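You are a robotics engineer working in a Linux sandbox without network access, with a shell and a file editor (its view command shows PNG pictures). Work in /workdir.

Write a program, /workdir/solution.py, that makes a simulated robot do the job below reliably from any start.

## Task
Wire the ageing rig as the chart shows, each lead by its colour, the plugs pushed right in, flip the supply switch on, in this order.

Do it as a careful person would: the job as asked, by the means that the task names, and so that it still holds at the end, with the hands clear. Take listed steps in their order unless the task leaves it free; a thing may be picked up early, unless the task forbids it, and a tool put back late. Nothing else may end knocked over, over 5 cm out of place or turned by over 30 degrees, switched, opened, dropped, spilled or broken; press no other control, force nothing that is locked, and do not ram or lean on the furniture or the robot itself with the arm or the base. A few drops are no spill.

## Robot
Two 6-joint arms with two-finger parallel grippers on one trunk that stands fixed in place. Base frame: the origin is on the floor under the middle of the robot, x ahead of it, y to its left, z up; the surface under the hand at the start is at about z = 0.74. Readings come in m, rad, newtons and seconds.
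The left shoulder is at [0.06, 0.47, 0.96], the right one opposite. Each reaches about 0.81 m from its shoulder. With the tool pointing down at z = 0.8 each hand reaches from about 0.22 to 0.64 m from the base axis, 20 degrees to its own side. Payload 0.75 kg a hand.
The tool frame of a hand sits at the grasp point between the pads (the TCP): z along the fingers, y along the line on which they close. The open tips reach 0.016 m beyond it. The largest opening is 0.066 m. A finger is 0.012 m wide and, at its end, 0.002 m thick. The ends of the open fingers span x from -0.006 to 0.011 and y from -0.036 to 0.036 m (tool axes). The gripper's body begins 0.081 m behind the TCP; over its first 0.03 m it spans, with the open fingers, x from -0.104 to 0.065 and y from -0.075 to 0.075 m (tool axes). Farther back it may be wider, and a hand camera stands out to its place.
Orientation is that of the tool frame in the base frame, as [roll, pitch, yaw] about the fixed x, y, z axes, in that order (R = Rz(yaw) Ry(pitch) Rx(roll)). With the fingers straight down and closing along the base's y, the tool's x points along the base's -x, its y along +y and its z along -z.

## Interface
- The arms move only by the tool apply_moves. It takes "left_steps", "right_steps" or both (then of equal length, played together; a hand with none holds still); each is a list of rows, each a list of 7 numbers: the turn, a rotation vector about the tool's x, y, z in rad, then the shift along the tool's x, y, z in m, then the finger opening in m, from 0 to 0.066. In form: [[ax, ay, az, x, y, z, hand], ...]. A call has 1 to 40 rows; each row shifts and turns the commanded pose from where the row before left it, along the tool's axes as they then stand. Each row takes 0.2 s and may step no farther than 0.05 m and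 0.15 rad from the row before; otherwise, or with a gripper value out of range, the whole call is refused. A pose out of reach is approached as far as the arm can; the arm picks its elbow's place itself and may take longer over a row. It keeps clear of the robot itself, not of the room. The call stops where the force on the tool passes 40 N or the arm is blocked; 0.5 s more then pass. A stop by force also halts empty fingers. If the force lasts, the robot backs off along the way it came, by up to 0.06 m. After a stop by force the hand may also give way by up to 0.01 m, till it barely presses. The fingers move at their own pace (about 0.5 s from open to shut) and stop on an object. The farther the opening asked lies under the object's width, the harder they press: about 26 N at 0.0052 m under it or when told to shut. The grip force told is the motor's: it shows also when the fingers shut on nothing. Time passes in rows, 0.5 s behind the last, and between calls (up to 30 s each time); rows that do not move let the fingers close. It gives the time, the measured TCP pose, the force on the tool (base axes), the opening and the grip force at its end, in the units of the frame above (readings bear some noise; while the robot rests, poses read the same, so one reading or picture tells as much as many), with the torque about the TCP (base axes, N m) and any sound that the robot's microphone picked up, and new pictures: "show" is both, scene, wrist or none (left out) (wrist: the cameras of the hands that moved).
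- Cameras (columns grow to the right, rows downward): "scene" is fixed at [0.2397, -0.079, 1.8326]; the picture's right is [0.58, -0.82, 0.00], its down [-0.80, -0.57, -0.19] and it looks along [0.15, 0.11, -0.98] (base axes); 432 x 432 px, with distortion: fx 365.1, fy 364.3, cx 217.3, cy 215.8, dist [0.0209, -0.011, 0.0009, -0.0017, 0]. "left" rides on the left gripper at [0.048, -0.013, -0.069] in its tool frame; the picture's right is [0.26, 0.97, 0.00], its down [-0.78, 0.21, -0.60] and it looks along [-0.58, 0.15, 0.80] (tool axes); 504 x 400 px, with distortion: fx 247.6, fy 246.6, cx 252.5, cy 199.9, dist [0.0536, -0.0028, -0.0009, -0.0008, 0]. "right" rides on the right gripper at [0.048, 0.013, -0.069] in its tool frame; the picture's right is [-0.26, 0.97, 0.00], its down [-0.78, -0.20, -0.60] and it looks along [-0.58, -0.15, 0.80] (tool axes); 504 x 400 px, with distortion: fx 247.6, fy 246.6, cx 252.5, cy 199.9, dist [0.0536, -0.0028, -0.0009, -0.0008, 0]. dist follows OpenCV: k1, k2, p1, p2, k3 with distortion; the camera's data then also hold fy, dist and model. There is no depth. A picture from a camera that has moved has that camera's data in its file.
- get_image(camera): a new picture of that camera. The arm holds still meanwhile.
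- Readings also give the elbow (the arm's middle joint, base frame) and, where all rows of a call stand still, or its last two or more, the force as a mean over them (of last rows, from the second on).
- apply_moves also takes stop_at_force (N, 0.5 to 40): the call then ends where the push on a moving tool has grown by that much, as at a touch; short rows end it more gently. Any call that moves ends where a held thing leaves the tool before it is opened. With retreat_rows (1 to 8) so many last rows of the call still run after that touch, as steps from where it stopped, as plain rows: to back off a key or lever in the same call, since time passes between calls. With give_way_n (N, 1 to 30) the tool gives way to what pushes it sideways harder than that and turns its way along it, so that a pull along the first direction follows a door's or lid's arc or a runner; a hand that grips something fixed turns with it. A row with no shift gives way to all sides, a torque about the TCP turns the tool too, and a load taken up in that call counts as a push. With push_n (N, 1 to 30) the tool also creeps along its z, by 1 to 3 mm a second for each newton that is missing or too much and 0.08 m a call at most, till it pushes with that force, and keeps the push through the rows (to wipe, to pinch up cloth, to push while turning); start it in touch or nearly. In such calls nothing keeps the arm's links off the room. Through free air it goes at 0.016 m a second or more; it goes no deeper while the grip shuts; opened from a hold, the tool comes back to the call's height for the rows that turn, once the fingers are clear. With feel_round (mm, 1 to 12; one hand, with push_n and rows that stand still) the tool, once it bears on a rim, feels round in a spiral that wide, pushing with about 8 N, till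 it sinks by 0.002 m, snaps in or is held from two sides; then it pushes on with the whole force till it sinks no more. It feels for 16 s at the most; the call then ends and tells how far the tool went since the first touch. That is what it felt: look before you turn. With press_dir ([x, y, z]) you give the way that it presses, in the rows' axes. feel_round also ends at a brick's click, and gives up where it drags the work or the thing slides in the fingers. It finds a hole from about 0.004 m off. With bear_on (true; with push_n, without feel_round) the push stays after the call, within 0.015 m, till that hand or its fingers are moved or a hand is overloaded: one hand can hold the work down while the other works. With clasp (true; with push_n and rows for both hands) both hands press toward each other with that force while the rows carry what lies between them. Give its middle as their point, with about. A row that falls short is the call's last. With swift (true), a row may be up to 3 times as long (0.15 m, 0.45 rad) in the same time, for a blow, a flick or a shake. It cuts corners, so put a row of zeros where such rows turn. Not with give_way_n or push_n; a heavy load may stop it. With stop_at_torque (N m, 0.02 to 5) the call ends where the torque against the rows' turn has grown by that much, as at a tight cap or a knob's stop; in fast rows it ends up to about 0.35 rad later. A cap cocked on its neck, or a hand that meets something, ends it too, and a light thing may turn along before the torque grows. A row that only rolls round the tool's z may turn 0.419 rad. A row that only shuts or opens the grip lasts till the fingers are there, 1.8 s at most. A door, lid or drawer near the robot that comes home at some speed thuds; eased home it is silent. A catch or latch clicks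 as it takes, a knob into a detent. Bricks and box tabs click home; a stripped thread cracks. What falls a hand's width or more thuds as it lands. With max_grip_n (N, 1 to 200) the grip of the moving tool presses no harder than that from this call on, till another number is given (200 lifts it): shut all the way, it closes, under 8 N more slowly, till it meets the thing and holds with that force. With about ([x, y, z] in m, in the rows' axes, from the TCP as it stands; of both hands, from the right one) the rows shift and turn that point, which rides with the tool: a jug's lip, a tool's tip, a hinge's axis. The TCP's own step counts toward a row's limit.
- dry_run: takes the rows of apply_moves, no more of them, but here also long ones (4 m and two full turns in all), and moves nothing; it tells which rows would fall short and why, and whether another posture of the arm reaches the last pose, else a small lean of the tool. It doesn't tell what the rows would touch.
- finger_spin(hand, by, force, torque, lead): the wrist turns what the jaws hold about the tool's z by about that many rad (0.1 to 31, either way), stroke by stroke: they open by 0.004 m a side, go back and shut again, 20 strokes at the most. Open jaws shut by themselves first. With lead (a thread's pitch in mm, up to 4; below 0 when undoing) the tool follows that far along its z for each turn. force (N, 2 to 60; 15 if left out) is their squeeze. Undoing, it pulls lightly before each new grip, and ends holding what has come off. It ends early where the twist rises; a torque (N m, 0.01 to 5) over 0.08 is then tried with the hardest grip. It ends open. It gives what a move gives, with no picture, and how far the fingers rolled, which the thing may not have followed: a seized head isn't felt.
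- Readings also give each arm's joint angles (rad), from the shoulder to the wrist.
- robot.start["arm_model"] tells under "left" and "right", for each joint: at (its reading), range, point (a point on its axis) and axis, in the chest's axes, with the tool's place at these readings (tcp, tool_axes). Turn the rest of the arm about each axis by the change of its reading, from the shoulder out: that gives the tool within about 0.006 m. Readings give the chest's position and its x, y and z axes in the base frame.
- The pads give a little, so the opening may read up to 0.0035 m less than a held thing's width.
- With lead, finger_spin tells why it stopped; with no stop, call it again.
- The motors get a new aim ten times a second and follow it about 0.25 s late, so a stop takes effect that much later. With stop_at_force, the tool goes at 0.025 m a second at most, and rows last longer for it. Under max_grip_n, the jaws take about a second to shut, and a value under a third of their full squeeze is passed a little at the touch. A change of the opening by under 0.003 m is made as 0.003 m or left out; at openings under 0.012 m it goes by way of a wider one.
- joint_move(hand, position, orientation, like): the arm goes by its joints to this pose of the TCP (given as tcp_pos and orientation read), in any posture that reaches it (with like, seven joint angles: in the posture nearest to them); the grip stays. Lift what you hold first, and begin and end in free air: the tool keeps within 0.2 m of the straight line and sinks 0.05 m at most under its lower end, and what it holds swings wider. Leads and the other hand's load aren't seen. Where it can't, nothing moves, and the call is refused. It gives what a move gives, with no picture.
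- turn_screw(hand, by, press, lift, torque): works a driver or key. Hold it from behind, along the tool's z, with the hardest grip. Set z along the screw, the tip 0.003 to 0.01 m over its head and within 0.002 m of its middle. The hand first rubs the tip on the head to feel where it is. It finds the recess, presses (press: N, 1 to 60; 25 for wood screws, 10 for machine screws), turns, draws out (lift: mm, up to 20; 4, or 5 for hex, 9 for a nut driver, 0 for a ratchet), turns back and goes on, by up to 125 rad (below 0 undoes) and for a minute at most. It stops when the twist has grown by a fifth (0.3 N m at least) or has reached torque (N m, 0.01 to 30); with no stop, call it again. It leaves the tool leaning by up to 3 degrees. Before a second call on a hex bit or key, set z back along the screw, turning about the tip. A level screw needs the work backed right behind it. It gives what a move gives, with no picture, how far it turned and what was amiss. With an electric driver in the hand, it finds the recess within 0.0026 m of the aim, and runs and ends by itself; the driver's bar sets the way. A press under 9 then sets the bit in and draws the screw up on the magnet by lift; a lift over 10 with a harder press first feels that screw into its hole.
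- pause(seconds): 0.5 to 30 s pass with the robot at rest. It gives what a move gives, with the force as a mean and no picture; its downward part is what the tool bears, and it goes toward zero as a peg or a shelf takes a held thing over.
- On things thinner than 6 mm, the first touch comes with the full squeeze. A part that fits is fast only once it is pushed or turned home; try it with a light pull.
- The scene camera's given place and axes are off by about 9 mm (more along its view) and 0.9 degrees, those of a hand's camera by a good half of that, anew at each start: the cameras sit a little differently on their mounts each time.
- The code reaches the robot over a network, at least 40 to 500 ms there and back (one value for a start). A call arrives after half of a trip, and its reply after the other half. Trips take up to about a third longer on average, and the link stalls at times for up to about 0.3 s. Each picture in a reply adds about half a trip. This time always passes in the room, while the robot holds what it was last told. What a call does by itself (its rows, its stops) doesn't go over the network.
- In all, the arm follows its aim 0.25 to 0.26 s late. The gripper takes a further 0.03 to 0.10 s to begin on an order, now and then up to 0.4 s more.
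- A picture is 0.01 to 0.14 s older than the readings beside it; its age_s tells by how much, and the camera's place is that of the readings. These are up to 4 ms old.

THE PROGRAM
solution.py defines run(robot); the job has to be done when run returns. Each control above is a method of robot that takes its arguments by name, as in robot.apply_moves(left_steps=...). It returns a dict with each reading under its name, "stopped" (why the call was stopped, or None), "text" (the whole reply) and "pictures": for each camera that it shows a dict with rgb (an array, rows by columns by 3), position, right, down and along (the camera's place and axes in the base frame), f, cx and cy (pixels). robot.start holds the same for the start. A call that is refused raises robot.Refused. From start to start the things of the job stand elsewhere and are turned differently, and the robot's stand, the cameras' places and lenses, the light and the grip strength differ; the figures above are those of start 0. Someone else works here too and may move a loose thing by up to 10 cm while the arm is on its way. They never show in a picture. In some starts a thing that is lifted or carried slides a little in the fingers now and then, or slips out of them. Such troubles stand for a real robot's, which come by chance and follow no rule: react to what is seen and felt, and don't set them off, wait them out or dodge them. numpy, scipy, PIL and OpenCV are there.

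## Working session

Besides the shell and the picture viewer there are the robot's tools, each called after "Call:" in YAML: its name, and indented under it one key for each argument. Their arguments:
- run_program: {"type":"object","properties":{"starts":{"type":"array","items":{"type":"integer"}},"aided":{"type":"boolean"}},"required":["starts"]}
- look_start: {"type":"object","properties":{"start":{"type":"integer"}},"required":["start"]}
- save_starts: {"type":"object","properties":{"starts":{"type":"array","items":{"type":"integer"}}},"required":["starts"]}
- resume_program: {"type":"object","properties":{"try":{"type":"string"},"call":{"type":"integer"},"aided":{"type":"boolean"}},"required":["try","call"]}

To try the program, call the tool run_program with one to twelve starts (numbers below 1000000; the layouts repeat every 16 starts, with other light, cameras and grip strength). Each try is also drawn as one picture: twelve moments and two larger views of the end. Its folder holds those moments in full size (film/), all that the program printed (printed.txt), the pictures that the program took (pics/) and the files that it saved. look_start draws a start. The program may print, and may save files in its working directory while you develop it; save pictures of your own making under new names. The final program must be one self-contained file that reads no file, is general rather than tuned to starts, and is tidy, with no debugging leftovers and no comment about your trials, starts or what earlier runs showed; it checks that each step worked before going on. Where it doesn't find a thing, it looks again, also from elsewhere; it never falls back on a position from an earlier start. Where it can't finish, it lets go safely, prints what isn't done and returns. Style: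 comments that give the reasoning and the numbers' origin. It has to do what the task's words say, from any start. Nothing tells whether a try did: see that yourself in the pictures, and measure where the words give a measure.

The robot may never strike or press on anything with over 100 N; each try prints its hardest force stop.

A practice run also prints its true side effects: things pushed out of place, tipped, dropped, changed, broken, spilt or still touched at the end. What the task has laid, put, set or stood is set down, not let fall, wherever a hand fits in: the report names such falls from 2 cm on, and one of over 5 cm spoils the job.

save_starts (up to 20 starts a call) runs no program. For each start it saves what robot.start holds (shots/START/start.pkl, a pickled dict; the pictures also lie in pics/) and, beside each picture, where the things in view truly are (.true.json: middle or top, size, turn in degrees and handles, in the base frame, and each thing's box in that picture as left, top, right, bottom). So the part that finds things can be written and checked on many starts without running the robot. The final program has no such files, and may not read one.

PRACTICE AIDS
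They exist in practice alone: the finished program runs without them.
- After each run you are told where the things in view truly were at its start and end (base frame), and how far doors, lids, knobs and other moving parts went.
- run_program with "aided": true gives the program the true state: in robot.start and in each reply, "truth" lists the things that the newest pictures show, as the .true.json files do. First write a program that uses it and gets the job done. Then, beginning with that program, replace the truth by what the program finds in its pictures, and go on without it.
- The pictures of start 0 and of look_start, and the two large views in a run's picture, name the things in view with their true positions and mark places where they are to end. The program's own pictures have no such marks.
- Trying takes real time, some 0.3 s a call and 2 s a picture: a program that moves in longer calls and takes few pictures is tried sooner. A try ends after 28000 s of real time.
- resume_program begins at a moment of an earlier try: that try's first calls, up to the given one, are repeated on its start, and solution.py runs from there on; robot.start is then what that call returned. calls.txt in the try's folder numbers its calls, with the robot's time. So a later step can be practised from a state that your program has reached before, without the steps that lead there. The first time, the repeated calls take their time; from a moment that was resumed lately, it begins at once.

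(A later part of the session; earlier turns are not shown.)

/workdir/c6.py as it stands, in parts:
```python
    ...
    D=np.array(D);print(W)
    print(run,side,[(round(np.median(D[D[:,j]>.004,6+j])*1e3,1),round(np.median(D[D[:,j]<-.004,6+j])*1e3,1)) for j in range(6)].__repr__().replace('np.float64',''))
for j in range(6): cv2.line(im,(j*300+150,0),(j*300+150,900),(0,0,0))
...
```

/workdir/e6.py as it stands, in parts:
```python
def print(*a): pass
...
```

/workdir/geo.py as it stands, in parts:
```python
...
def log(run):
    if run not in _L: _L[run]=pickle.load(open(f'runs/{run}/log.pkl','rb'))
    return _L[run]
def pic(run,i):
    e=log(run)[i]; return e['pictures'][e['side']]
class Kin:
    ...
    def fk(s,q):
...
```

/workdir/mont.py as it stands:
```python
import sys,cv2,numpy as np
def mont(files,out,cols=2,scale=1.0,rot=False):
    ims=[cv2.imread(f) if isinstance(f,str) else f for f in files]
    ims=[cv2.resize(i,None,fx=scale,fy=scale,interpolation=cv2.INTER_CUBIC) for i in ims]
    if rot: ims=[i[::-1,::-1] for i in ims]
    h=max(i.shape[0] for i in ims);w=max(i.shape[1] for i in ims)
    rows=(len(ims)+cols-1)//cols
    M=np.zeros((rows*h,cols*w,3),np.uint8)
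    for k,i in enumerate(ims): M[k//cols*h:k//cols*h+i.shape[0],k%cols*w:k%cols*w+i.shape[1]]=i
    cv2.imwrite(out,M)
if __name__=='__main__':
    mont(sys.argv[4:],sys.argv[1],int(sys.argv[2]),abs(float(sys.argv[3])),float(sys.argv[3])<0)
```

View /workdir/v/a.png

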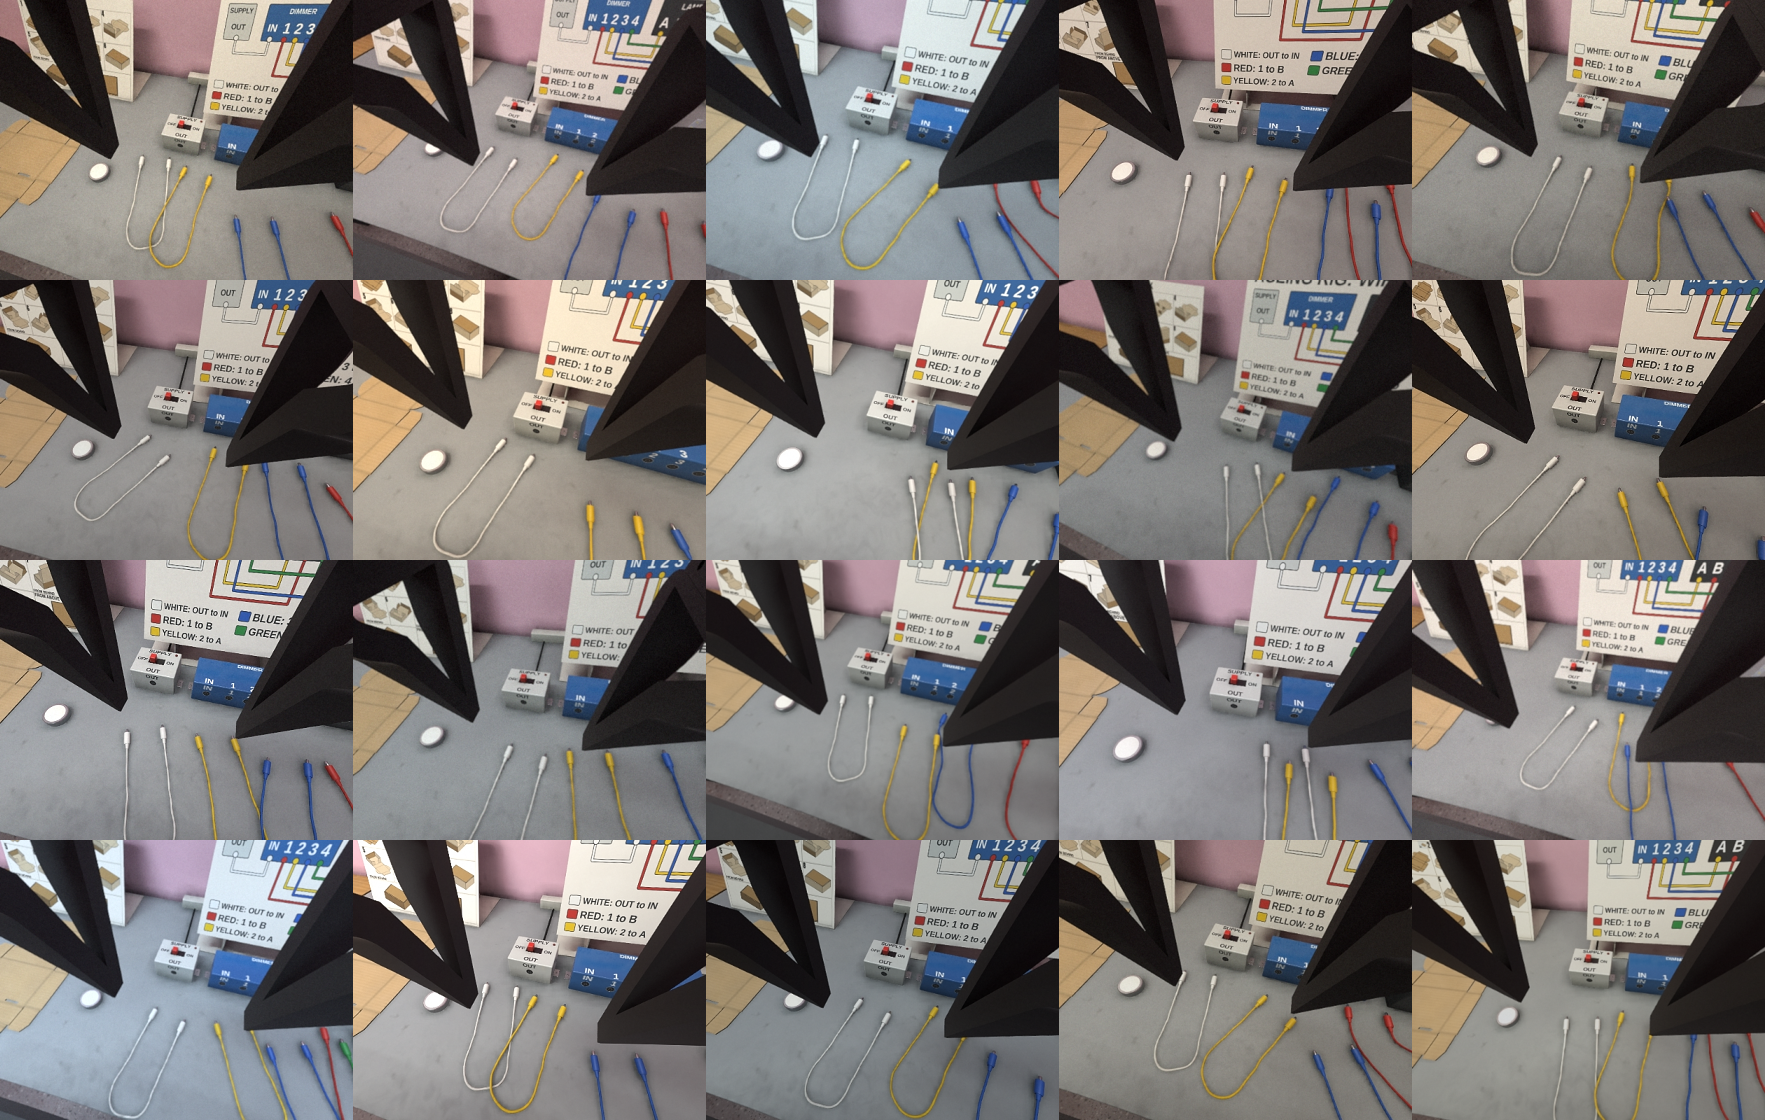

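```bash
cd /workdir && python3 -c "
from geo import *
ims=[]
for run in ('006_start1','006_start9','006_start11'):
  L=log(run)
  for t in ('lift white','app white OUT','lift yellow','app blue 3','app green C'):
    I=[i for i,e in enumerate(L) if e['tag']==t and .0105<e[e['side']+'_gripper_width']<.0125]
    if I: ims.append(pic(run,I[0])['rgb'][100:240,190:320,::-1])
mont(ims,'v/a.png',5,2.8,True)
"
```

```text
(no output)
```

View /workdir/v/a.png

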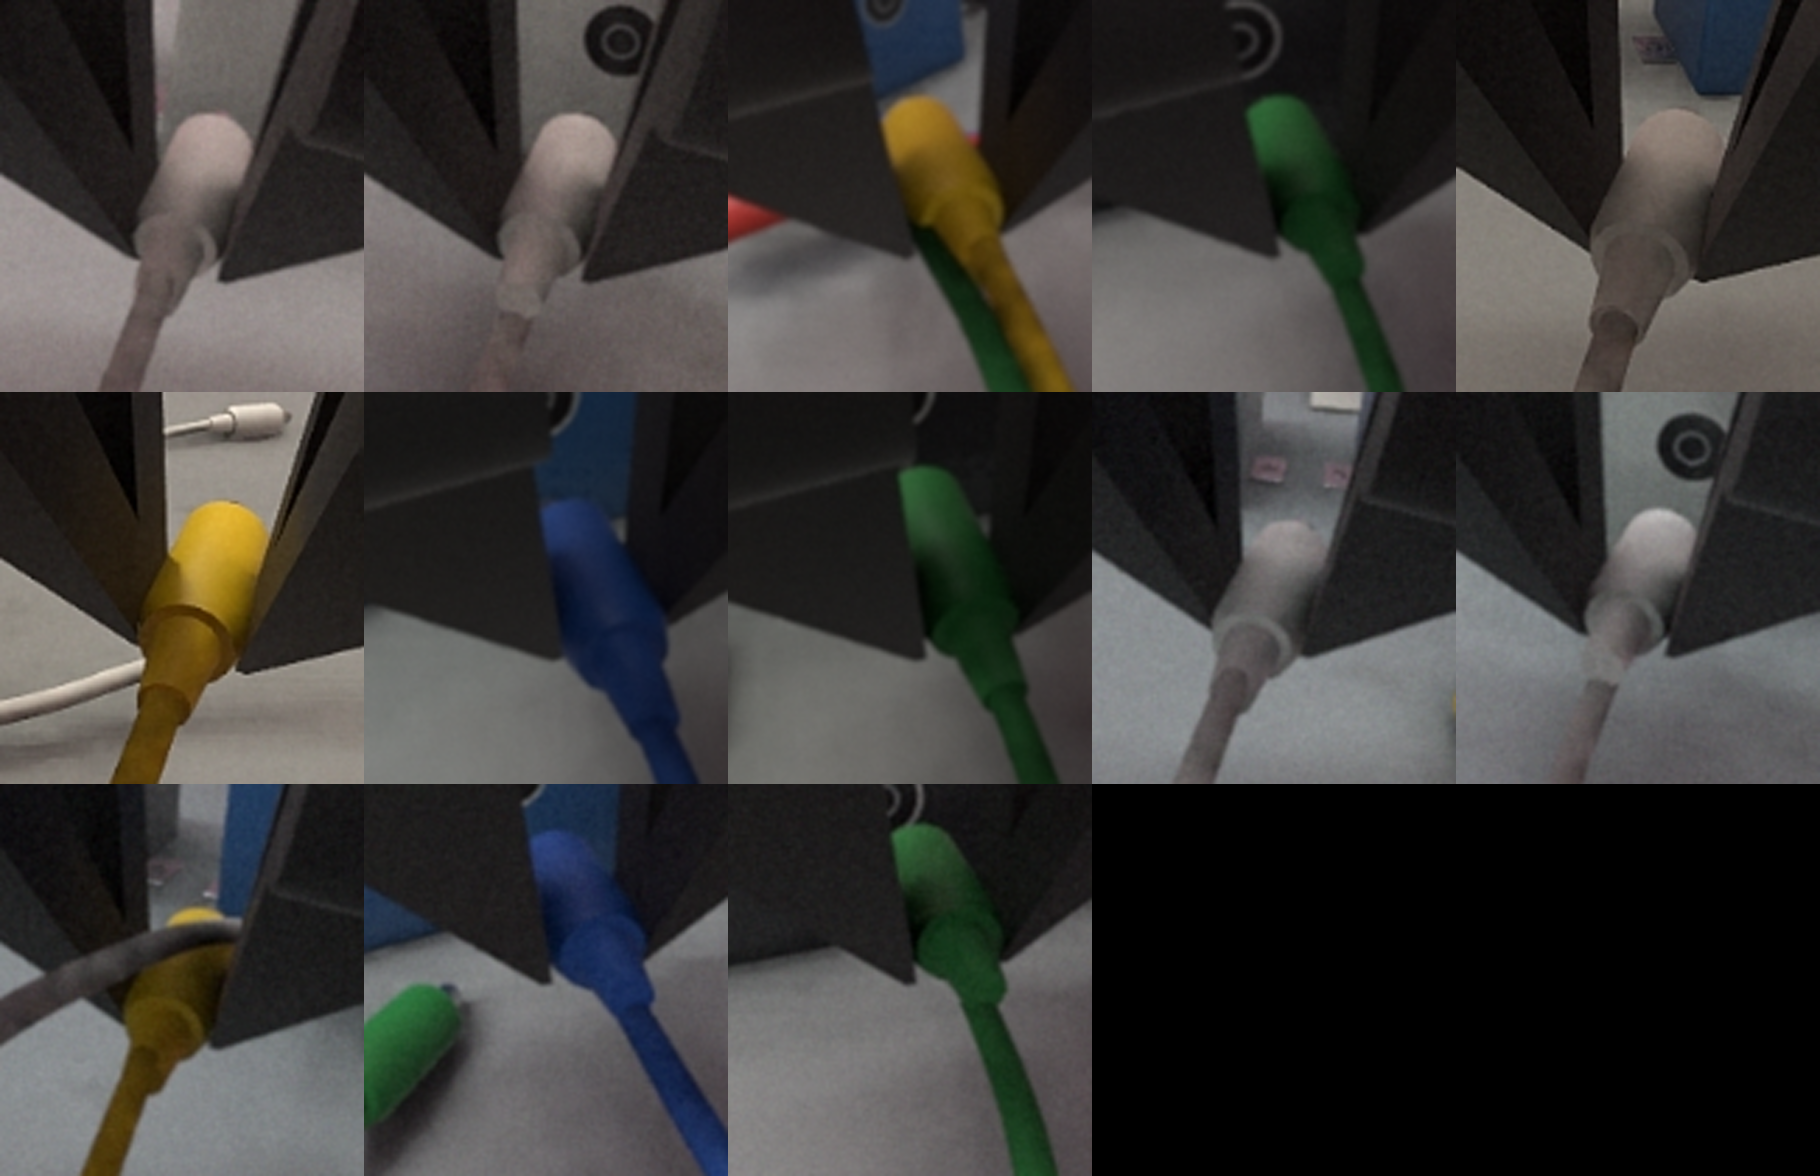

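```bash
cd /workdir && cat > c7.py <<'E'
from geo import *
side='right'
for run in ('007_start1','007_start9','007_start4'):
    L=log(run);st=pickle.load(open(f"shots/{run.split('start')[1]}/start.pkl",'rb'))
    K=Kin(st,side)
    for nm in ('full','pos'):
      A=[];B=[];T=[]
      for i,e in enumerate(L):
        q=np.array(e[side+'_joint angles'])[K.idx];J=K.fk(q)[2]
        p=np.array(e[side+'_tcp_pos']);R=Rot.from_euler('xyz',e[side+'_orientation']).as_matrix()
        d=np.r_[e['cmd'][0]-p,Rot.from_matrix(e['cmd'][1]@R.T).as_rotvec()]
        lag=np.linalg.solve(J,d)
        G=-np.linalg.inv(J.T)[:3] if nm=='full' else -np.linalg.pinv(J[:3].T)
        A.append(np.c_[G*lag,np.eye(3)*(i<39),np.eye(3)*(i>=39)]);B.append(e[side+'_ft_force'])
        wc=p-R[:,2]*0.2;F=np.array(B[-1]);T.append(np.r_[-(J.T@np.r_[F,np.cross(wc-p,F)])[:3],lag[:3]])
      A=np.vstack(A);B=np.hstack(B);x=np.linalg.lstsq(A,B,rcond=None)[0]
      print(run,nm,x[:6].round(0),(A@x-B).std().round(2))
    T=np.array(T)
    for S in (T[:39],T[39:]): print('   ',[(round(S[:,j].std()/S[:,3+j].std()),np.corrcoef(S[:,j],S[:,3+j])[0,1].round(2).item(),np.percentile(S[:,j],[10,90]).round(1).tolist()) for j in range(3)])
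E
python3 c7.py
```

```text
007_start1 full [ 46. 158. 129.  28.  21. -17.] 1.96
007_start1 pos [   99.   129.   401.   129.   215. 50622.] 2.82
    [(186, 0.06, [-0.4, 0.3]), (160, 0.97, [-3.4, 1.9]), (170, 0.87, [-1.5, 1.3])]
    [(85, 0.4, [-0.2, 0.3]), (149, 0.95, [-2.5, 1.2]), (162, 0.91, [-1.5, 1.3])]
007_start9 full [100. 121.  84.  87. -25. -71.] 2.84
007_start9 pos [    165.      90.     398.     318.     367. -128779.] 2.72
    [(144, 0.48, [-0.5, 0.3]), (134, 0.97, [-3.3, 1.7]), (112, 0.72, [-1.7, 1.2])]
    [(77, 0.56, [-0.3, 0.3]), (155, 0.94, [-2.4, 1.3]), (136, 0.63, [-1.5, 1.3])]
007_start4 full [ 25. 133. 136.  91.  67.   0.] 1.74
007_start4 pos [   134.    119.    399.    -18.    105. 139583.] 2.48
    [(154, 0.29, [-0.4, 0.5]), (151, 0.98, [-3.5, 1.8]), (163, 0.89, [-1.6, 1.3])]
    [(89, 0.55, [-0.3, 0.3]), (153, 0.97, [-2.6, 1.3]), (175, 0.94, [-1.7, 1.5])]
```

```bash
cd /workdir && cat > c7.py <<'E'
from geo import *
A=[];B=[];X=[]
for run in ('006_start1','006_start9','006_start11','005_start1','005_start2','005_start4','005_start19','004_start19'):
    L=log(run);st=pickle.load(open(f"shots/{run.split('start')[1]}/start.pkl",'rb'))
    prev=None
    for i,e in enumerate(L):
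        side=e['side'];K=Kin(st,side)
        q=np.array(e[side+'_joint angles'])[K.idx];J=K.fk(q)[2]
        p=np.array(e[side+'_tcp_pos']);R=Rot.from_euler('xyz',e[side+'_orientation']).as_matrix()
        d=np.r_[e['cmd'][0]-p,Rot.from_matrix(e['cmd'][1]@R.T).as_rotvec()]
        lag=np.linalg.solve(J,d);F=np.array(e[side+'_ft_force'])
        if e['tag'].startswith('app'): prev=(lag,F)
        if e['tag'].startswith('push') and prev and not e['stopped'] and run[:3]=='006':
            dF=F-prev[1];dl=lag-prev[0]
            if np.linalg.norm(dF)>10 and abs(dl).max()<.15:
                tau=-(J.T@np.r_[dF,np.cross([.01,0,-.01],dF)])
                X.append(np.r_[tau,dl])
                if len(X)%4==0: print(run,i,dF,tau.round(1),(dl*1e3).round(0))
    _L=__import__('geo')._L;_L.clear()
X=np.array(X)
for j in range(6): print(j,X[:,j]@X[:,j]/(X[:,j]@X[:,6+j]),X[:,j]@X[:,6+j]/(X[:,6+j]@X[:,6+j]))
E
python3 c7.py
```

```text
006_start1 72 [-18.7  -6.7   1.7] [-4.3 -2.3 -5.3 -1.8 -2.9 -0. ] [-61. -18.   3. -32. -19.  -0.]
006_start1 93 [-16.9   1.2  -0.9] [-3.3 -3.2 -6.5 -0.9 -2.1  0. ] [-48. -22. -17. -16. -24.   8.]
006_start1 140 [-22.7  -4.1  -1.9] [-8.1 -4.3 -5.5 -3.1 -3.  -0. ] [-117.  -39.   44.  -55.  -39.   24.]
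006_start1 181 [-19.9  -2.2  -2.9] [-4.6 -4.8 -7.6 -1.6 -2.5 -0. ] [-76. -17. -19. -37. -19.  13.]
006_start9 40 [-10.3  -4.1   2.4] [-5.6  0.6 -0.8 -1.3 -0.1  0. ] [-58.  -9.  -5. -17. -14.  -8.]
006_start9 72 [-27.1  -1.9   1.3] [ -3.8  -4.1 -10.3  -1.   -4.   -0. ] [-54. -19. -30. -25. -35.  11.]
006_start9 109 [-16.   -5.7   2.5] [-5.8 -0.9 -3.1 -1.1 -2.4 -0.1] [-87. -18.  19. -30. -37.   2.]
006_start11 41 [-17.5   1.2   0.5] [-5.7 -2.2 -4.5 -1.9 -1.9 -0. ] [-91. -18.  -3. -39. -26.   2.]
006_start11 105 [-12.9  -1.2   0.5] [-1.6 -2.  -4.9 -0.7 -1.7 -0. ] [-27. -12. -10. -10. -23.  -5.]
006_start11 127 [-20.6  -0.8  -1.2] [-4.2 -3.8 -7.5 -1.6 -2.4  0. ] [-66. -15. -21. -23. -16.   5.]
006_start11 213 [-11.1   0.1   3.1] [-5.   0.6 -1.2 -1.1 -0.8 -0. ] [-71. -18.  13. -22. -33.  -6.]
0 72.53747132926308 71.61947300300103
1 181.14312240158196 132.99291974964007
2 605.031771242664 172.48698459959974
3 51.378388610683395 49.114271265226755
4 92.36985918313644 80.0645228783711
5 -15.994515338551533 -0.36058719237137293
```

```bash
cd /workdir && python3 - <<'E'
s=open('c7.py').read()
s=s.replace("lag=np.linalg.solve(J,d);F=","lag=ik(K,q,*e['cmd'])-ik(K,q,p,R);F=").replace("A=[];B=[];X=[]","""X=[]
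def ik(K,q,p,R):
    for _ in range(8):
        a,b,J=K.fk(q);q=q+np.linalg.solve(J.T@J+1e-6*np.eye(6),J.T@np.r_[p-a,Rot.from_matrix(R@b.T).as_rotvec()])
    return q""")
open('c7.py','w').write(s)
E
python3 c7.py
```

```text
006_start1 72 [-18.7  -6.7   1.7] [-4.3 -2.3 -5.3 -1.8 -2.9 -0. ] [-61. -13.  -6. -29. -16.  -3.]
006_start1 93 [-16.9   1.2  -0.9] [-3.3 -3.2 -6.5 -0.9 -2.1  0. ] [-47. -19. -21. -14. -23.   8.]
006_start1 140 [-22.7  -4.1  -1.9] [-8.1 -4.3 -5.5 -3.1 -3.  -0. ] [-117.  -13.   -8.  -47.  -18.   12.]
006_start1 181 [-19.9  -2.2  -2.9] [-4.6 -4.8 -7.6 -1.6 -2.5 -0. ] [-74. -13. -25. -34. -18.  11.]
006_start9 40 [-10.3  -4.1   2.4] [-5.6  0.6 -0.8 -1.3 -0.1  0. ] [-58.  -6. -11. -16. -12. -10.]
006_start9 72 [-27.1  -1.9   1.3] [ -3.8  -4.1 -10.3  -1.   -4.   -0. ] [-52. -14. -35. -20. -35.   9.]
006_start9 109 [-16.   -5.7   2.5] [-5.8 -0.9 -3.1 -1.1 -2.4 -0.1] [-85.  -5.  -8. -29. -24.   3.]
006_start11 41 [-17.5   1.2   0.5] [-5.7 -2.2 -4.5 -1.9 -1.9 -0. ] [-90. -10. -19. -34. -21.  -3.]
006_start11 105 [-12.9  -1.2   0.5] [-1.6 -2.  -4.9 -0.7 -1.7 -0. ] [-26. -11. -11. -11. -23.  -3.]
006_start11 127 [-20.6  -0.8  -1.2] [-4.2 -3.8 -7.5 -1.6 -2.4  0. ] [-65. -12. -27. -20. -15.   3.]
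006_start11 213 [-11.1   0.1   3.1] [-5.   0.6 -1.2 -1.1 -0.8 -0. ] [-71. -10.  -1. -18. -27.  -9.]
0 73.19637530270123 72.31031438834185
1 265.2921426109138 211.95194057478992
2 314.2192978242551 287.4882965612537
3 58.89017034024268 55.531412658496414
4 108.71279513992609 93.0399859040602
5 -73.2654393059751 -0.10480604475783027
```

```bash
mkdir -p /workdir/src && cd /workdir
cat > src/10_head.py <<'E'
"""Wire the ageing rig as its chart shows, then switch its supply on.

The motors' readings are millimetres and degrees off, while a socket takes a pin only within
about 2 mm. So each arm first finds the rig's labelled sockets and calibrates itself on them.
All later work is done in the rig's frame: the origin lies on the table under socket IN,
x points into the sockets, y to the left and z up. Lengths are in m, angles in rad unless
they are called degrees.
"""
import itertools
from collections import Counter

import cv2
import numpy as np
from numpy.linalg import inv, norm
from scipy.spatial.transform import Rotation

MM = 1e-3
X, Y, Z = np.eye(3)

# From the robot's description.
TABLE_HEIGHT = 0.74
WIDE_OPEN = 0.066
TURNING_JOINTS = [0, 1, 3, 4, 5, 6]  # the third of the seven readings is always zero

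# Measured on the arm, from the shoulder out: how far friction makes each joint trail its
# aim when it turns forth or back, and its stiffness in N m / rad.
LAG_FORTH = np.array([1.5, 7, 9, 2, 3, 3]) * 1e-3
LAG_BACK = np.array([-2.5, -22, -6, -2, -3, -3]) * 1e-3
STIFFNESS = np.array([73, 250, 300, 57, 105, 20])

# The rig's own dimensions, measured in pictures: each socket's place along the front, and
# the width and height of the label that stands 22 mm above it (mm).
RIG = {"OUT": (135, 34, 11.5), "IN": (0, 18.5, 15),
       "1": (-54, 10, 15), "2": (-96, 10.5, 15), "3": (-138, 11, 15), "4": (-180, 11.5, 15),
       "A": (-296, 14.5, 15), "B": (-352, 13.5, 15), "C": (-408, 14.5, 15), "D": (-464, 13.5, 15)}
SOCKET_HEIGHT = 36 * MM
SOCKETS = {name: np.array([0, size[0] * MM, SOCKET_HEIGHT]) for name, size in RIG.items()}


class Stuck(Exception):
    """A step that the job depends on cannot be done."""


# ---------------------------------------------------------------- geometry

def frame(at, axes=np.eye(3)):
    """The 4 x 4 pose with this origin and these axes (also for stacks of them)."""
    pose = np.zeros(np.shape(at)[:-1] + (4, 4))
    pose[..., :3, :3], pose[..., :3, 3], pose[..., 3, 3] = axes, at, 1
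    return pose


def twist(step):
    """The pose given by a shift and a rotation vector."""
    step = np.asarray(step, float)
    axes = Rotation.from_rotvec(step[..., 3:].reshape(-1, 3)).as_matrix()
    return frame(step[..., :3], axes.reshape(step.shape[:-1] + (3, 3)))


def gap(a, b):
    """Shift and rotation vector that take pose a to pose b, in the outer axes."""
    return np.r_[b[:3, 3] - a[:3, 3], Rotation.from_matrix(b[:3, :3] @ a[:3, :3].T).as_rotvec()]


def shifted(pose, shift, turn=(0, 0, 0)):
    return frame(pose[:3, 3] + shift, Rotation.from_rotvec(turn).as_matrix() @ pose[:3, :3])


def carry(pose, points):
    return points @ pose[:3, :3].T + pose[:3, 3]


def posture(at, yaw=0, tilt=0, roll=0):
    """A hand's pose, in degrees from fingers-down: tilt points the fingers forward."""
    turn = Rotation.from_euler("ZXY", [yaw, roll, -tilt], degrees=True).as_matrix()
    return frame(at, turn @ np.diag([-1.0, 1, -1]))


def between(a, b, step, turn=0.12):
    """Evenly spaced poses after a, up to b."""
    way = gap(a, b)
    count = int(max(norm(way[:3]) / step, norm(way[3:]) / turn)) + 1
    return [shifted(a, way[:3] * k / count, way[3:] * k / count) for k in range(1, count + 1)]


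def grid(corner, across, down, columns, rows):
    """The points of a flat raster in space, to rectify a picture on."""
    return corner + np.arange(columns)[:, None] * across + np.arange(rows)[:, None, None] * down


def robust_fit(misfit, x, rounds):
    """Gauss-Newton that discounts outliers. Both x and the misfits count in standard
    deviations, so a unit prior pulls x to zero. misfit takes a stack of candidates."""
    probes = np.vstack([np.zeros(len(x)), 1e-4 * np.eye(len(x))])
    for _ in range(rounds):
        values = misfit(x + probes)
        error, slope = values[0], (values[1:] - values[0]) / 1e-4
        weighted = slope / (1 + (error / max(2.5, 3 * np.median(abs(error)))) ** 2)
        x = x - np.linalg.solve(weighted @ slope.T + np.eye(len(x)), weighted @ error + x)
    return x


E
cat > src/20_arm.py <<'E'
# ---------------------------------------------------------------- arms and cameras

class Arm:
    """One arm: its calibrated kinematics, its camera and its moves in the rig's frame."""

    # Standard deviations of the calibration's unknowns, from the errors that the robot's
    # description names: joint zeros, the rig's pose, the hand's and the camera's seat.
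    SPREAD = np.array([0.02, 0.02, 0.02, 0.05, 0.05, 0.06,
                       0.05, 0.05, 0.004, 0.005, 0.005, 0.1,
                       0.001, 0.001, 0.001, 0.005, 0.005, 0.005,
                       0.005, 0.005, 0.007, 0.01, 0.01, 0.01])

    def __init__(self, robot, side):
        self.robot, self.side = robot, side
        self.sign = 1 if side == "left" else -1
        start = robot.start
        model = start["arm_model"][side]
        chest = frame(start["chest position"], np.transpose(start["chest axes"]))
        self.zero, self.limits, points, axes = (
            np.array(model[key], float)[TURNING_JOINTS] for key in ("at", "range", "point", "axis"))
        self.points = carry(chest, points)
        self.axes = axes @ chest[:3, :3].T / norm(axes, axis=1)[:, None]
        self.screws = np.zeros((6, 4, 4))
        self.screws[:, :3, :3] = np.cross(np.eye(3), self.axes[:, None])
        self.screws[:, :3, 3] = np.cross(self.points, self.axes)
        self.home = chest @ frame(model["tcp"], self.square(model["tool_axes"]))

        self.grip = WIDE_OPEN
        self.lag = np.zeros(6)  # how far the motors' aim is believed to lead the joints
        self.read(start)

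        picture = start["pictures"][side]
        camera = frame(picture["position"], self.square([picture[k] for k in ("right", "down", "along")]))
        self.nominal_mount = inv(self.chain(self.q)) @ camera
        self.focal = np.array([picture["f"], picture.get("fy", picture["f"])])
        self.centre = np.array([picture["cx"], picture["cy"]])
        self.distortion = np.array(picture.get("dist", np.zeros(5)), float)

        self.origin = TABLE_HEIGHT * Z  # the rig's origin in the base frame, once it is found
        self.sightings = []             # (joint angles, socket, direction in the camera)
        self.fingertips = []            # (point on the hand, direction in the camera)
        self.adopt(np.zeros(len(self.SPREAD)))

    @staticmethod
    def square(axes):
        return Rotation.from_matrix(np.transpose(axes)).as_matrix()

    # ----- kinematics

    def links(self, q):
        """How each link is displaced at these joint angles (also for stacks of them)."""
        angle = (q - self.zero)[..., None, None]
        turns = np.eye(4) + np.sin(angle) * self.screws + (1 - np.cos(angle)) * (self.screws @ self.screws)
        return list(itertools.accumulate(np.moveaxis(turns, -3, 0), np.matmul))

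    def chain(self, q):
        """The tool's pose as the robot reckons it."""
        return self.links(q)[-1] @ self.home

    def jacobian(self, q):
        links = np.array(self.links(q))
        axes = np.einsum("jab,jb->ja", links[:, :3, :3], self.axes)
        points = np.einsum("jab,jb->ja", links[:, :3, :3], self.points) + links[:, :3, 3]
        return np.c_[np.cross(axes, (links[-1] @ self.home)[:3, 3] - points), axes].T

    def invert_chain(self, pose, q):
        """Damped Newton steps from q to the joint angles of a pose; None if there are none."""
        for _ in range(40):
            miss = gap(self.chain(q), pose)
            if norm(miss) < 5e-5:
                return q
            slope = self.jacobian(q)
            step = np.linalg.solve(slope.T @ slope + 1e-6 * np.eye(6), slope.T @ miss)
            q = q + step / max(1, abs(step).max() / 0.3)
        return None

    def hand(self, q=None):
        """The tool's true pose in the rig's frame."""
        return self.base @ self.chain((self.q if q is None else q) + self.offsets) @ self.seat

    def joints_for(self, pose, near):
        q = self.invert_chain(inv(self.base) @ pose @ inv(self.seat), near + self.offsets)
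        return None if q is None else q - self.offsets

    def ease(self, pose):
        """How far (rad) a pose keeps from a stretched elbow, a straight wrist and the joints'
        ends; below zero the arm no longer follows its orders closely."""
        ahead = (inv(self.base) @ pose)[:3, 3] - self.points[0]
        swing = np.arctan2(ahead[1], ahead[0]) * self.axes[0, 2]
        q = self.joints_for(pose, np.array([swing, 0.5, 1.5, 0, 1.2, swing]))
        if q is None:
            return -1.0
        return min(q[2] - 0.6, q[4] - 0.22, *(q - self.limits[:, 0] - 0.1), *(self.limits[:, 1] - q - 0.1))

    # ----- calibration

    def unpack(self, x):
        x = x * self.SPREAD
        return (x[..., :6], twist(x[..., 6:12]) @ frame(-self.origin), twist(x[..., 12:18]),
                self.nominal_mount @ twist(x[..., 18:]))

    def adopt(self, x):
        self.unknowns = x
        self.offsets, self.base, self.seat, self.mount = self.unpack(x)

    def misfit(self, x):
        """By how much (in units of 0.4 mm) each seen socket and fingertip misses its ray."""
        offsets, base, seat, mount = self.unpack(x[:, None])
        q, points, rays = map(np.array, zip(*self.sightings))
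        groups = [(base @ self.chain(q + offsets) @ seat @ mount, points, rays)]
        if self.fingertips:
            groups.append((mount, *map(np.array, zip(*self.fingertips))))
        misses = []
        for eye, points, rays in groups:
            seen = ((points - eye[..., :3, 3])[..., None, :] @ eye[..., :3, :3])[..., 0, :]
            misses.append((seen - rays * seen[..., 2:])[..., :2].reshape(len(x), -1))
        return np.hstack(misses) / (0.4 * MM)

    def refit(self, rounds=3):
        self.adopt(robust_fit(self.misfit, self.unknowns, rounds))

    # ----- moving

    def read(self, reply):
        self.reply = reply
        self.opening = reply[self.side + "_gripper_width"]
        self.force = np.array(reply[self.side + "_ft_force"])
        axes = Rotation.from_euler("xyz", reply[self.side + "_orientation"]).as_matrix()
        angles = np.array(reply[self.side + "_joint angles"])[TURNING_JOINTS]
        # The tool's pose is given with more digits than the joint angles.
        finer = self.invert_chain(frame(reply[self.side + "_tcp_pos"], axes), angles)
        self.q = angles if finer is None else finer

    def send(self, aims, grip=None, rest=0, **options):
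        """Aim the motors at these joint angles in turn, then stand still for some rows."""
        self.grip = self.grip if grip is None else float(grip)
        poses = [self.chain(self.q + self.lag)]
        for aim in aims:
            poses += between(poses[-1], self.chain(aim), 0.049, 0.149)  # a row's limits
        steps = [gap(np.eye(4), inv(a) @ b) for a, b in zip(poses, poses[1:])] + [np.zeros(6)] * rest
        rows = [[*step[3:].tolist(), *step[:3].tolist(), self.grip] for step in steps]
        for first in range(0, len(rows), 40):
            self.read(self.robot.apply_moves(**{self.side + "_steps": rows[first:first + 40]}, **options))
            if self.reply["stopped"]:
                self.lag = np.zeros(6)  # a stop sets the aim to where the arm is
                return False
        if aims:
            self.lag = aims[-1] - self.q
        return True

    def move(self, *goals, step=0.04, **options):
        """Go through free air by these poses, aiming each joint ahead by what friction will
        take. Tells whether the move ran to its end."""
        q, lag, aims = self.q, self.lag, []
        for a, b in zip((self.hand(),) + goals, goals):
            for pose in between(a, b, step):
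                then = self.joints_for(pose, q)
                if then is not None:
                    # A joint that turns back by 3 mrad has to cross all its friction.
                    lag = np.clip(lag + 10 * (then - q), LAG_BACK, LAG_FORTH)
                    q = then
                    aims.append(q + lag)
        done = self.send(aims, **options)
        if done:
            # Reckoning from the reading, not from the order, makes the next move correct this one.
            self.lag = lag
        return done

    def look(self, *goals, rest=2, **options):
        """Move and take a picture. It is up to 0.14 s old, so the arm has to rest first."""
        if not self.move(*goals, rest=rest, show="wrist", **options):
            self.send([], rest=rest, show="wrist")
        return View(self, self.reply["pictures"][self.side]["rgb"])

    def heard(self, sound):
        return any(line.startswith("heard") and sound in line for line in self.reply["text"].splitlines())


class View:
    """A hand camera's picture with the joint angles that it was taken at."""

    def __init__(self, arm, rgb):
        self.arm, self.q, self.opening = arm, arm.q, arm.opening
        self.rgb = np.asarray(rgb, np.float32)

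    @property
    def hand(self):
        return self.arm.hand(self.q)

    @property
    def eye(self):
        return self.hand @ self.arm.mount

    def project(self, points):
        seen = carry(inv(self.eye), points)
        depth = np.maximum(seen[..., 2], 0.3 * norm(seen, axis=-1))  # keeps what is behind out
        x, y = seen[..., 0] / depth, seen[..., 1] / depth
        k1, k2, p1, p2, k3 = self.arm.distortion
        r = x * x + y * y
        radial = 1 + r * (k1 + r * (k2 + r * k3))
        bent = np.stack([x * radial + 2 * p1 * x * y + p2 * (r + 2 * x * x),
                         y * radial + 2 * p2 * x * y + p1 * (r + 2 * y * y)], -1)
        return bent * self.arm.focal + self.arm.centre

    def direction(self, point):
        """The direction to a point, in the camera's axes and at unit depth."""
        seen = carry(inv(self.eye), point)
        return seen / seen[2]

    def sample(self, points, image=None):
        pixels = self.project(points).astype(np.float32)
        return cv2.remap(self.rgb if image is None else image, pixels, None, cv2.INTER_LINEAR)

    def pixel_size(self, point):
        return norm(point - self.eye[:3, 3]) / self.arm.focal[0]


E
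cat > src/30_rig.py <<'E'
# ---------------------------------------------------------------- finding the rig

RASTER = 0.6 * MM  # of rectified pictures of the rig's front


def ring_pattern(light_box, blur):
    """A socket: a dark disc with light rings of 3.8 and 8.9 mm radius."""
    fine = np.arange(-96, 97) * RASTER / 4 / MM
    radius = np.hypot(fine, fine[:, None])
    pattern = 0.7 * (abs(radius - 3.8) < 0.4) + (abs(radius - 8.9) <= 0.5) + light_box * (radius > 9.4)
    return cv2.GaussianBlur(pattern.astype(np.float32), (0, 0), 4 * blur / RASTER)[20:-20:4, 20:-20:4]


def label_pattern(name, degrees, blur):
    ink = cv2.putText(np.zeros((200, 400), np.uint8), name, (30, 150), cv2.FONT_HERSHEY_SIMPLEX, 4, 255, 20)
    if name == "1":
        cv2.line(ink, (46, 150), (102, 150), 255, 16)  # the rig's 1 stands on a foot
    left, top, width, height = cv2.boundingRect(ink)
    size = np.array(RIG[name][1:]) * MM / RASTER
    canvas = (np.maximum(size, 26) + 10).astype(int)
    linear = cv2.getRotationMatrix2D((0, 0), degrees, 1)[:, :2] * size / (width, height)
    placing = np.c_[linear, canvas / 2 - linear @ (left + width / 2, top + height / 2)]
    ink = cv2.warpAffine(cv2.blur(ink, (4, 4)), placing, canvas).astype(np.float32)
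    return cv2.GaussianBlur(-ink if name == "OUT" else ink, (0, 0), blur / RASTER)


def likeness(image, pattern):
    """Correlation with a pattern, at the pattern's middle. Blank areas score nothing."""
    pattern = pattern - pattern.mean()
    size = pattern.shape[::-1]
    variance = cv2.blur(image * image, size) - cv2.blur(image, size) ** 2
    return cv2.filter2D(image, -1, pattern / pattern.std() / pattern.size) / np.sqrt(abs(variance) + 1)


def front_patch(view, middle, half_width, half_height):
    """Red channel (in which the blue box is as dark as the black one), rectified on an
    upright plane, with the raster's points."""
    columns, rows = int(half_width / RASTER), int(half_height / RASTER)
    points = grid(middle + RASTER * (columns * Y + rows * Z), -RASTER * Y, -RASTER * Z,
                  2 * columns + 1, 2 * rows + 1)
    return view.sample(points, view.rgb[..., 0]), points


def read_label(view, socket):
    """The name written above a socket, or None where no name stands out."""
    patch, _ = front_patch(view, socket + 22 * MM * Z, 27 * MM, 17 * MM)
    row, column = np.array(patch.shape) // 2
    blur = 0.8 * view.pixel_size(socket)
    scores = Counter({
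        name: max(likeness(patch, label_pattern(name, degrees, blur))[row - 7:row + 8, column - 8:column + 9].max()
                  for degrees in (-7, 0, 7)) for name in RIG})
    (name, best), (_, second) = scores.most_common(2)
    return name if best > max(0.65, second + 0.03) else None


def search_sockets(view, depths):
    """Sockets by name, looked for on upright planes at these x; each with a point on its ray."""
    eye, hits = view.eye[:3, 3], []
    for x in depths:
        middle = np.array([x, eye[1], SOCKET_HEIGHT])
        distance = norm(middle - eye)
        patch, points = front_patch(view, middle, distance, 0.02 + 0.2 * distance)
        for light_box in (0, 1):
            # A dark disc on a light box is a plainer pattern and so needs a higher score.
            score = likeness(patch, ring_pattern(light_box, 0.9 * view.pixel_size(middle))) - 0.2 * light_box
            peaks = (score > 0.62) & (score == cv2.dilate(score, np.ones((31, 31), np.uint8)))
            hits += zip(score[peaks], points[peaks])
    found, tried = {}, []
    for _, point in sorted(hits, key=lambda hit: -hit[0]):
        if len(tried) < 12 and all(norm(view.direction(point) - other) > 0.04 for other in tried):
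            tried.append(view.direction(point))
            found.setdefault(read_label(view, point), point)
    found.pop(None, None)
    return found


def pinpoint_socket(view, name, reach=6 * MM, least=0.7):
    """Where a socket shows on the rig's front, near where it is expected; or None."""
    patch, points = front_patch(view, SOCKETS[name], reach + 12 * MM, reach + 12 * MM)
    blur = max(0.9 * view.pixel_size(SOCKETS[name]), 0.5 * MM)
    score = likeness(patch, ring_pattern(name == "OUT", blur)) - 0.2 * (name == "OUT")
    _, best, _, peak = cv2.minMaxLoc(score[20:-20, 20:-20])
    column, row = np.add(peak, 20)
    around = score[row - 1:row + 2, column - 1:column + 2]
    if best < max(least, around.max()):
        return None
    across, down = ((c - a) / (4 * b - 2 * a - 2 * c + 1e-9) for a, b, c in (around[1], around[:, 1]))
    return points[row, column] - RASTER * (across * Y + down * Z)


def note_sockets(view, found):
    view.arm.sightings += [(view.q, SOCKETS[name], view.direction(point))
                           for name, point in found.items() if point is not None]


def find_rig(arm):
    """Look over the table from well above it till two labelled sockets agree on the rig's place."""
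    for y, height, tilt in ((0.1, 0.22, 0), (0.2, 0.2, 5), (0.02, 0.2, 5), (0.32, 0.2, 5), (0.15, 0.2, -15)):
        view = arm.look(posture([0.36, arm.sign * y, height], 0, tilt))
        eye = view.eye[:3, 3]
        found = search_sockets(view, eye[0] + np.geomspace(0.12, 0.4, 14))
        origins = [eye + (point - eye) * (SOCKET_HEIGHT - eye[2]) / (point - eye)[2] - SOCKETS[name]
                   for name, point in found.items()]
        for a, b in itertools.combinations(origins, 2):
            if norm(a - b) < 20 * MM:
                note_sockets(view, found)
                arm.origin = arm.origin + (a + b) / 2
                arm.refit(12)
                return view
    raise Stuck(f"the {arm.side} hand's camera finds no labelled sockets")


E
cat > off.py <<'E'
"""offline helpers: load src, replay logged replies"""
import pickle,glob,sys,time,copy
src=''.join(open(f).read() for f in sorted(glob.glob('/workdir/src/*.py')))
open('/tmp/sol_all.py','w').write(src)
exec(compile(src,'/tmp/sol_all.py','exec'))
from mont import mont
np.set_printoptions(precision=4, suppress=True, linewidth=170)
ORG=np.array([.532,.105,.74])
class Fake:
    def __init__(s,start): s.start=start
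def log(run): return pickle.load(open(f'runs/{run}/log.pkl','rb'))
def shot(n): return pickle.load(open(f'shots/{n}/start.pkl','rb'))
def view_of(arm,e):
    arm.read(e); return View(arm,e['pictures'][arm.side]['rgb'])
def bgr(a): return np.ascontiguousarray(np.clip(a,0,255).astype(np.uint8)[...,::-1]) if a.ndim==3 else cv2.cvtColor(np.clip(a,0,255).astype(np.uint8),cv2.COLOR_GRAY2BGR)
E
cat > t1.py <<'E'
from off import *
for n in (1,9,11):
    L=log(f'006_start{n}')
    for side,I in (('left',range(2,12)),('right',[13,12,*range(14,23)])):
        A=Arm(Fake(shot(n)),side)
        it=iter(I)
        A.look=lambda *a,**k: view_of(A,L[next(it)])
        t=time.time();V=[find_rig(A)];print(n,side,A.origin,len(A.sightings),round(time.time()-t,1))
        s=''
        for i in it:
            v=view_of(A,L[i]);V.append(v);f=search_sockets(v,v.eye[0,3]*np.linspace(-.16,.16,5));s+=' '+','.join(f)
            note_sockets(v,f);A.refit(8)
        print(s,round(time.time()-t,1),abs(A.misfit(A.unknowns[None])[0]).max()*.4)
A=Arm(Fake(shot(1)),'right');A.origin=ORG;A.adopt(A.unknowns)
for k in SOCKETS: print(k,[round(A.ease(posture(SOCKETS[k]+[-.02,0,.01],0,22,r)),2) for r in (0,10,20,30)])
for yaw in (-30,0,30):
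  print('yaw',yaw)
  for x in (.48,.42,.36): print(x,np.array([A.ease(posture(np.array([x,y,.756])-ORG,yaw,22)) for y in np.arange(.1,-.45,-.05)]).round(2))
A=Arm(Fake(shot(1)),'left');A.origin=ORG;A.adopt(A.unknowns)
for k in SOCKETS: print(k,[round(A.ease(posture(SOCKETS[k]+[-.02,0,.01],0,22,-r)),2) for r in (0,10,20,30)])
E
python3 t1.py | sed 's/np.float64//g'
```

```text
1 left [0.5223 0.1005 0.74  ] 4 1.3
 2,IN,1 3,4,2 IN,1 IN IN,1 OUT,IN OUT OUT OUT 3.5 5.998541447113766
1 right [0.5247 0.1009 0.74  ] 3 0.9
 3,B,C,A,4 4,3,2 4,1,2 3,2,4 A A,B,C,D B,C D,C,B D C,B,D 3.4 7.867510065803384
9 left [0.5123 0.0818 0.74  ] 5 1.4
 1,2,IN 2,3,4 IN,1 IN 1,IN IN,OUT OUT OUT OUT 3.2 1.0616534608155621
9 right [0.5603 0.1179 0.74  ] 5 2.4
 4,3 1,2 3,4 A,B C,D,B B,C D,C D C,D,B 4.1 1.0499019478358158
11 left [0.4958 0.0877 0.74  ] 4 1.2
 2,1,IN 3,4,2 IN,1,2 IN 1,IN IN,OUT OUT OUT OUT 3.3 4.730337717426453
11 right [0.5448 0.0915 0.74  ] 3 0.9
 A,B,4,2 4,3,2 1,2 2,3,4 4,A C,B,A B D,C,B D D,C,B,A 3.0 5.124160066421578
OUT [-1.0, -1.0, -1.0, -1.0]
IN [-1.0, -1.0, -1.0, -1.0]
1 [-1.0, -1.0, (-0.05), (0.06)]
2 [-1.0, (0.02), (0.13), (0.19)]
3 [(0.07), (0.18), (0.24), (0.13)]
4 [(0.21), (0.29), (0.24), (0.07)]
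A [(0.41), (0.22), (0.08), (0.07)]
B [(0.3), (0.14), (0.06), (0.12)]
C [(0.22), (0.1), (0.08), (0.19)]
D [(0.15), (0.08), (0.13), (0.27)]
yaw -30
0.48 [-1.   -1.   -1.    0.01  0.17  0.29  0.38  0.46  0.37  0.28  0.21]
0.42 [-1.   -1.   -0.04  0.16  0.29  0.4   0.48  0.4   0.31  0.22  0.14]
0.36 [-1.   -0.32  0.1   0.26  0.38  0.48  0.46  0.36  0.27  0.19  0.11]
yaw 0
0.48 [-1.   -1.   -0.02  0.16  0.28  0.38  0.28  0.19  0.11  0.03 -0.03]
0.42 [-1.   -0.08  0.14  0.28  0.39  0.32  0.22  0.13  0.04 -0.04 -0.12]
0.36 [-1.    0.07  0.24  0.36  0.4   0.29  0.2   0.11  0.02 -0.04 -0.09]
yaw 30
0.48 [-1.   -0.14  0.1   0.24  0.3   0.2   0.12  0.06  0.03  0.02  0.04]
0.42 [-1.    0.07  0.23  0.32  0.2   0.1   0.01 -0.06 -0.1  -0.1  -0.05]
0.36 [-0.01  0.19  0.32  0.26  0.15  0.04 -0.05 -0.14 -0.23 -0.14 -0.07]
OUT [(0.32), (0.15), (0.06), (0.11)]
IN [(0.29), (0.35), (0.18), (0.05)]
1 [(0.14), (0.23), (0.29), (0.1)]
2 [(-0.05), (0.1), (0.18), (0.18)]
3 [-1.0, (-0.22), (0.04), (0.12)]
4 [-1.0, -1.0, -1.0, (-0.04)]
A [-1.0, -1.0, -1.0, -1.0]
B [-1.0, -1.0, -1.0, -1.0]
C [-1.0, -1.0, -1.0, -1.0]
D [-1.0, -1.0, -1.0, -1.0]
```

```bash
cd /workdir && cat > t2.py <<'E'
from off import *
ims=[]
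for n in (1,9,11):
    L=log(f'006_start{n}')
    for side,I in (('left',range(2,12)),('right',[13,12,*range(14,23)])):
        A=Arm(Fake(shot(n)),side)
        V=[view_of(A,L[i]) for i in I]
        m=np.max([v.rgb.min(2) for v in V],0)
        im=bgr(m*1.3);v=V[0]
        for s in (-1,1):
            for x in (-.006,.006):
                u=v.project(carry(v.hand,np.array([x,s*.034,.016])));cv2.circle(im,tuple(u.astype(int)),2,(0,0,255) if x>0 else (0,255,0),-1)
        ims.append(im)
mont(ims,'v/a.png',3,1.1,True)
E
python3 t2.py
```

```text
(no output)
```

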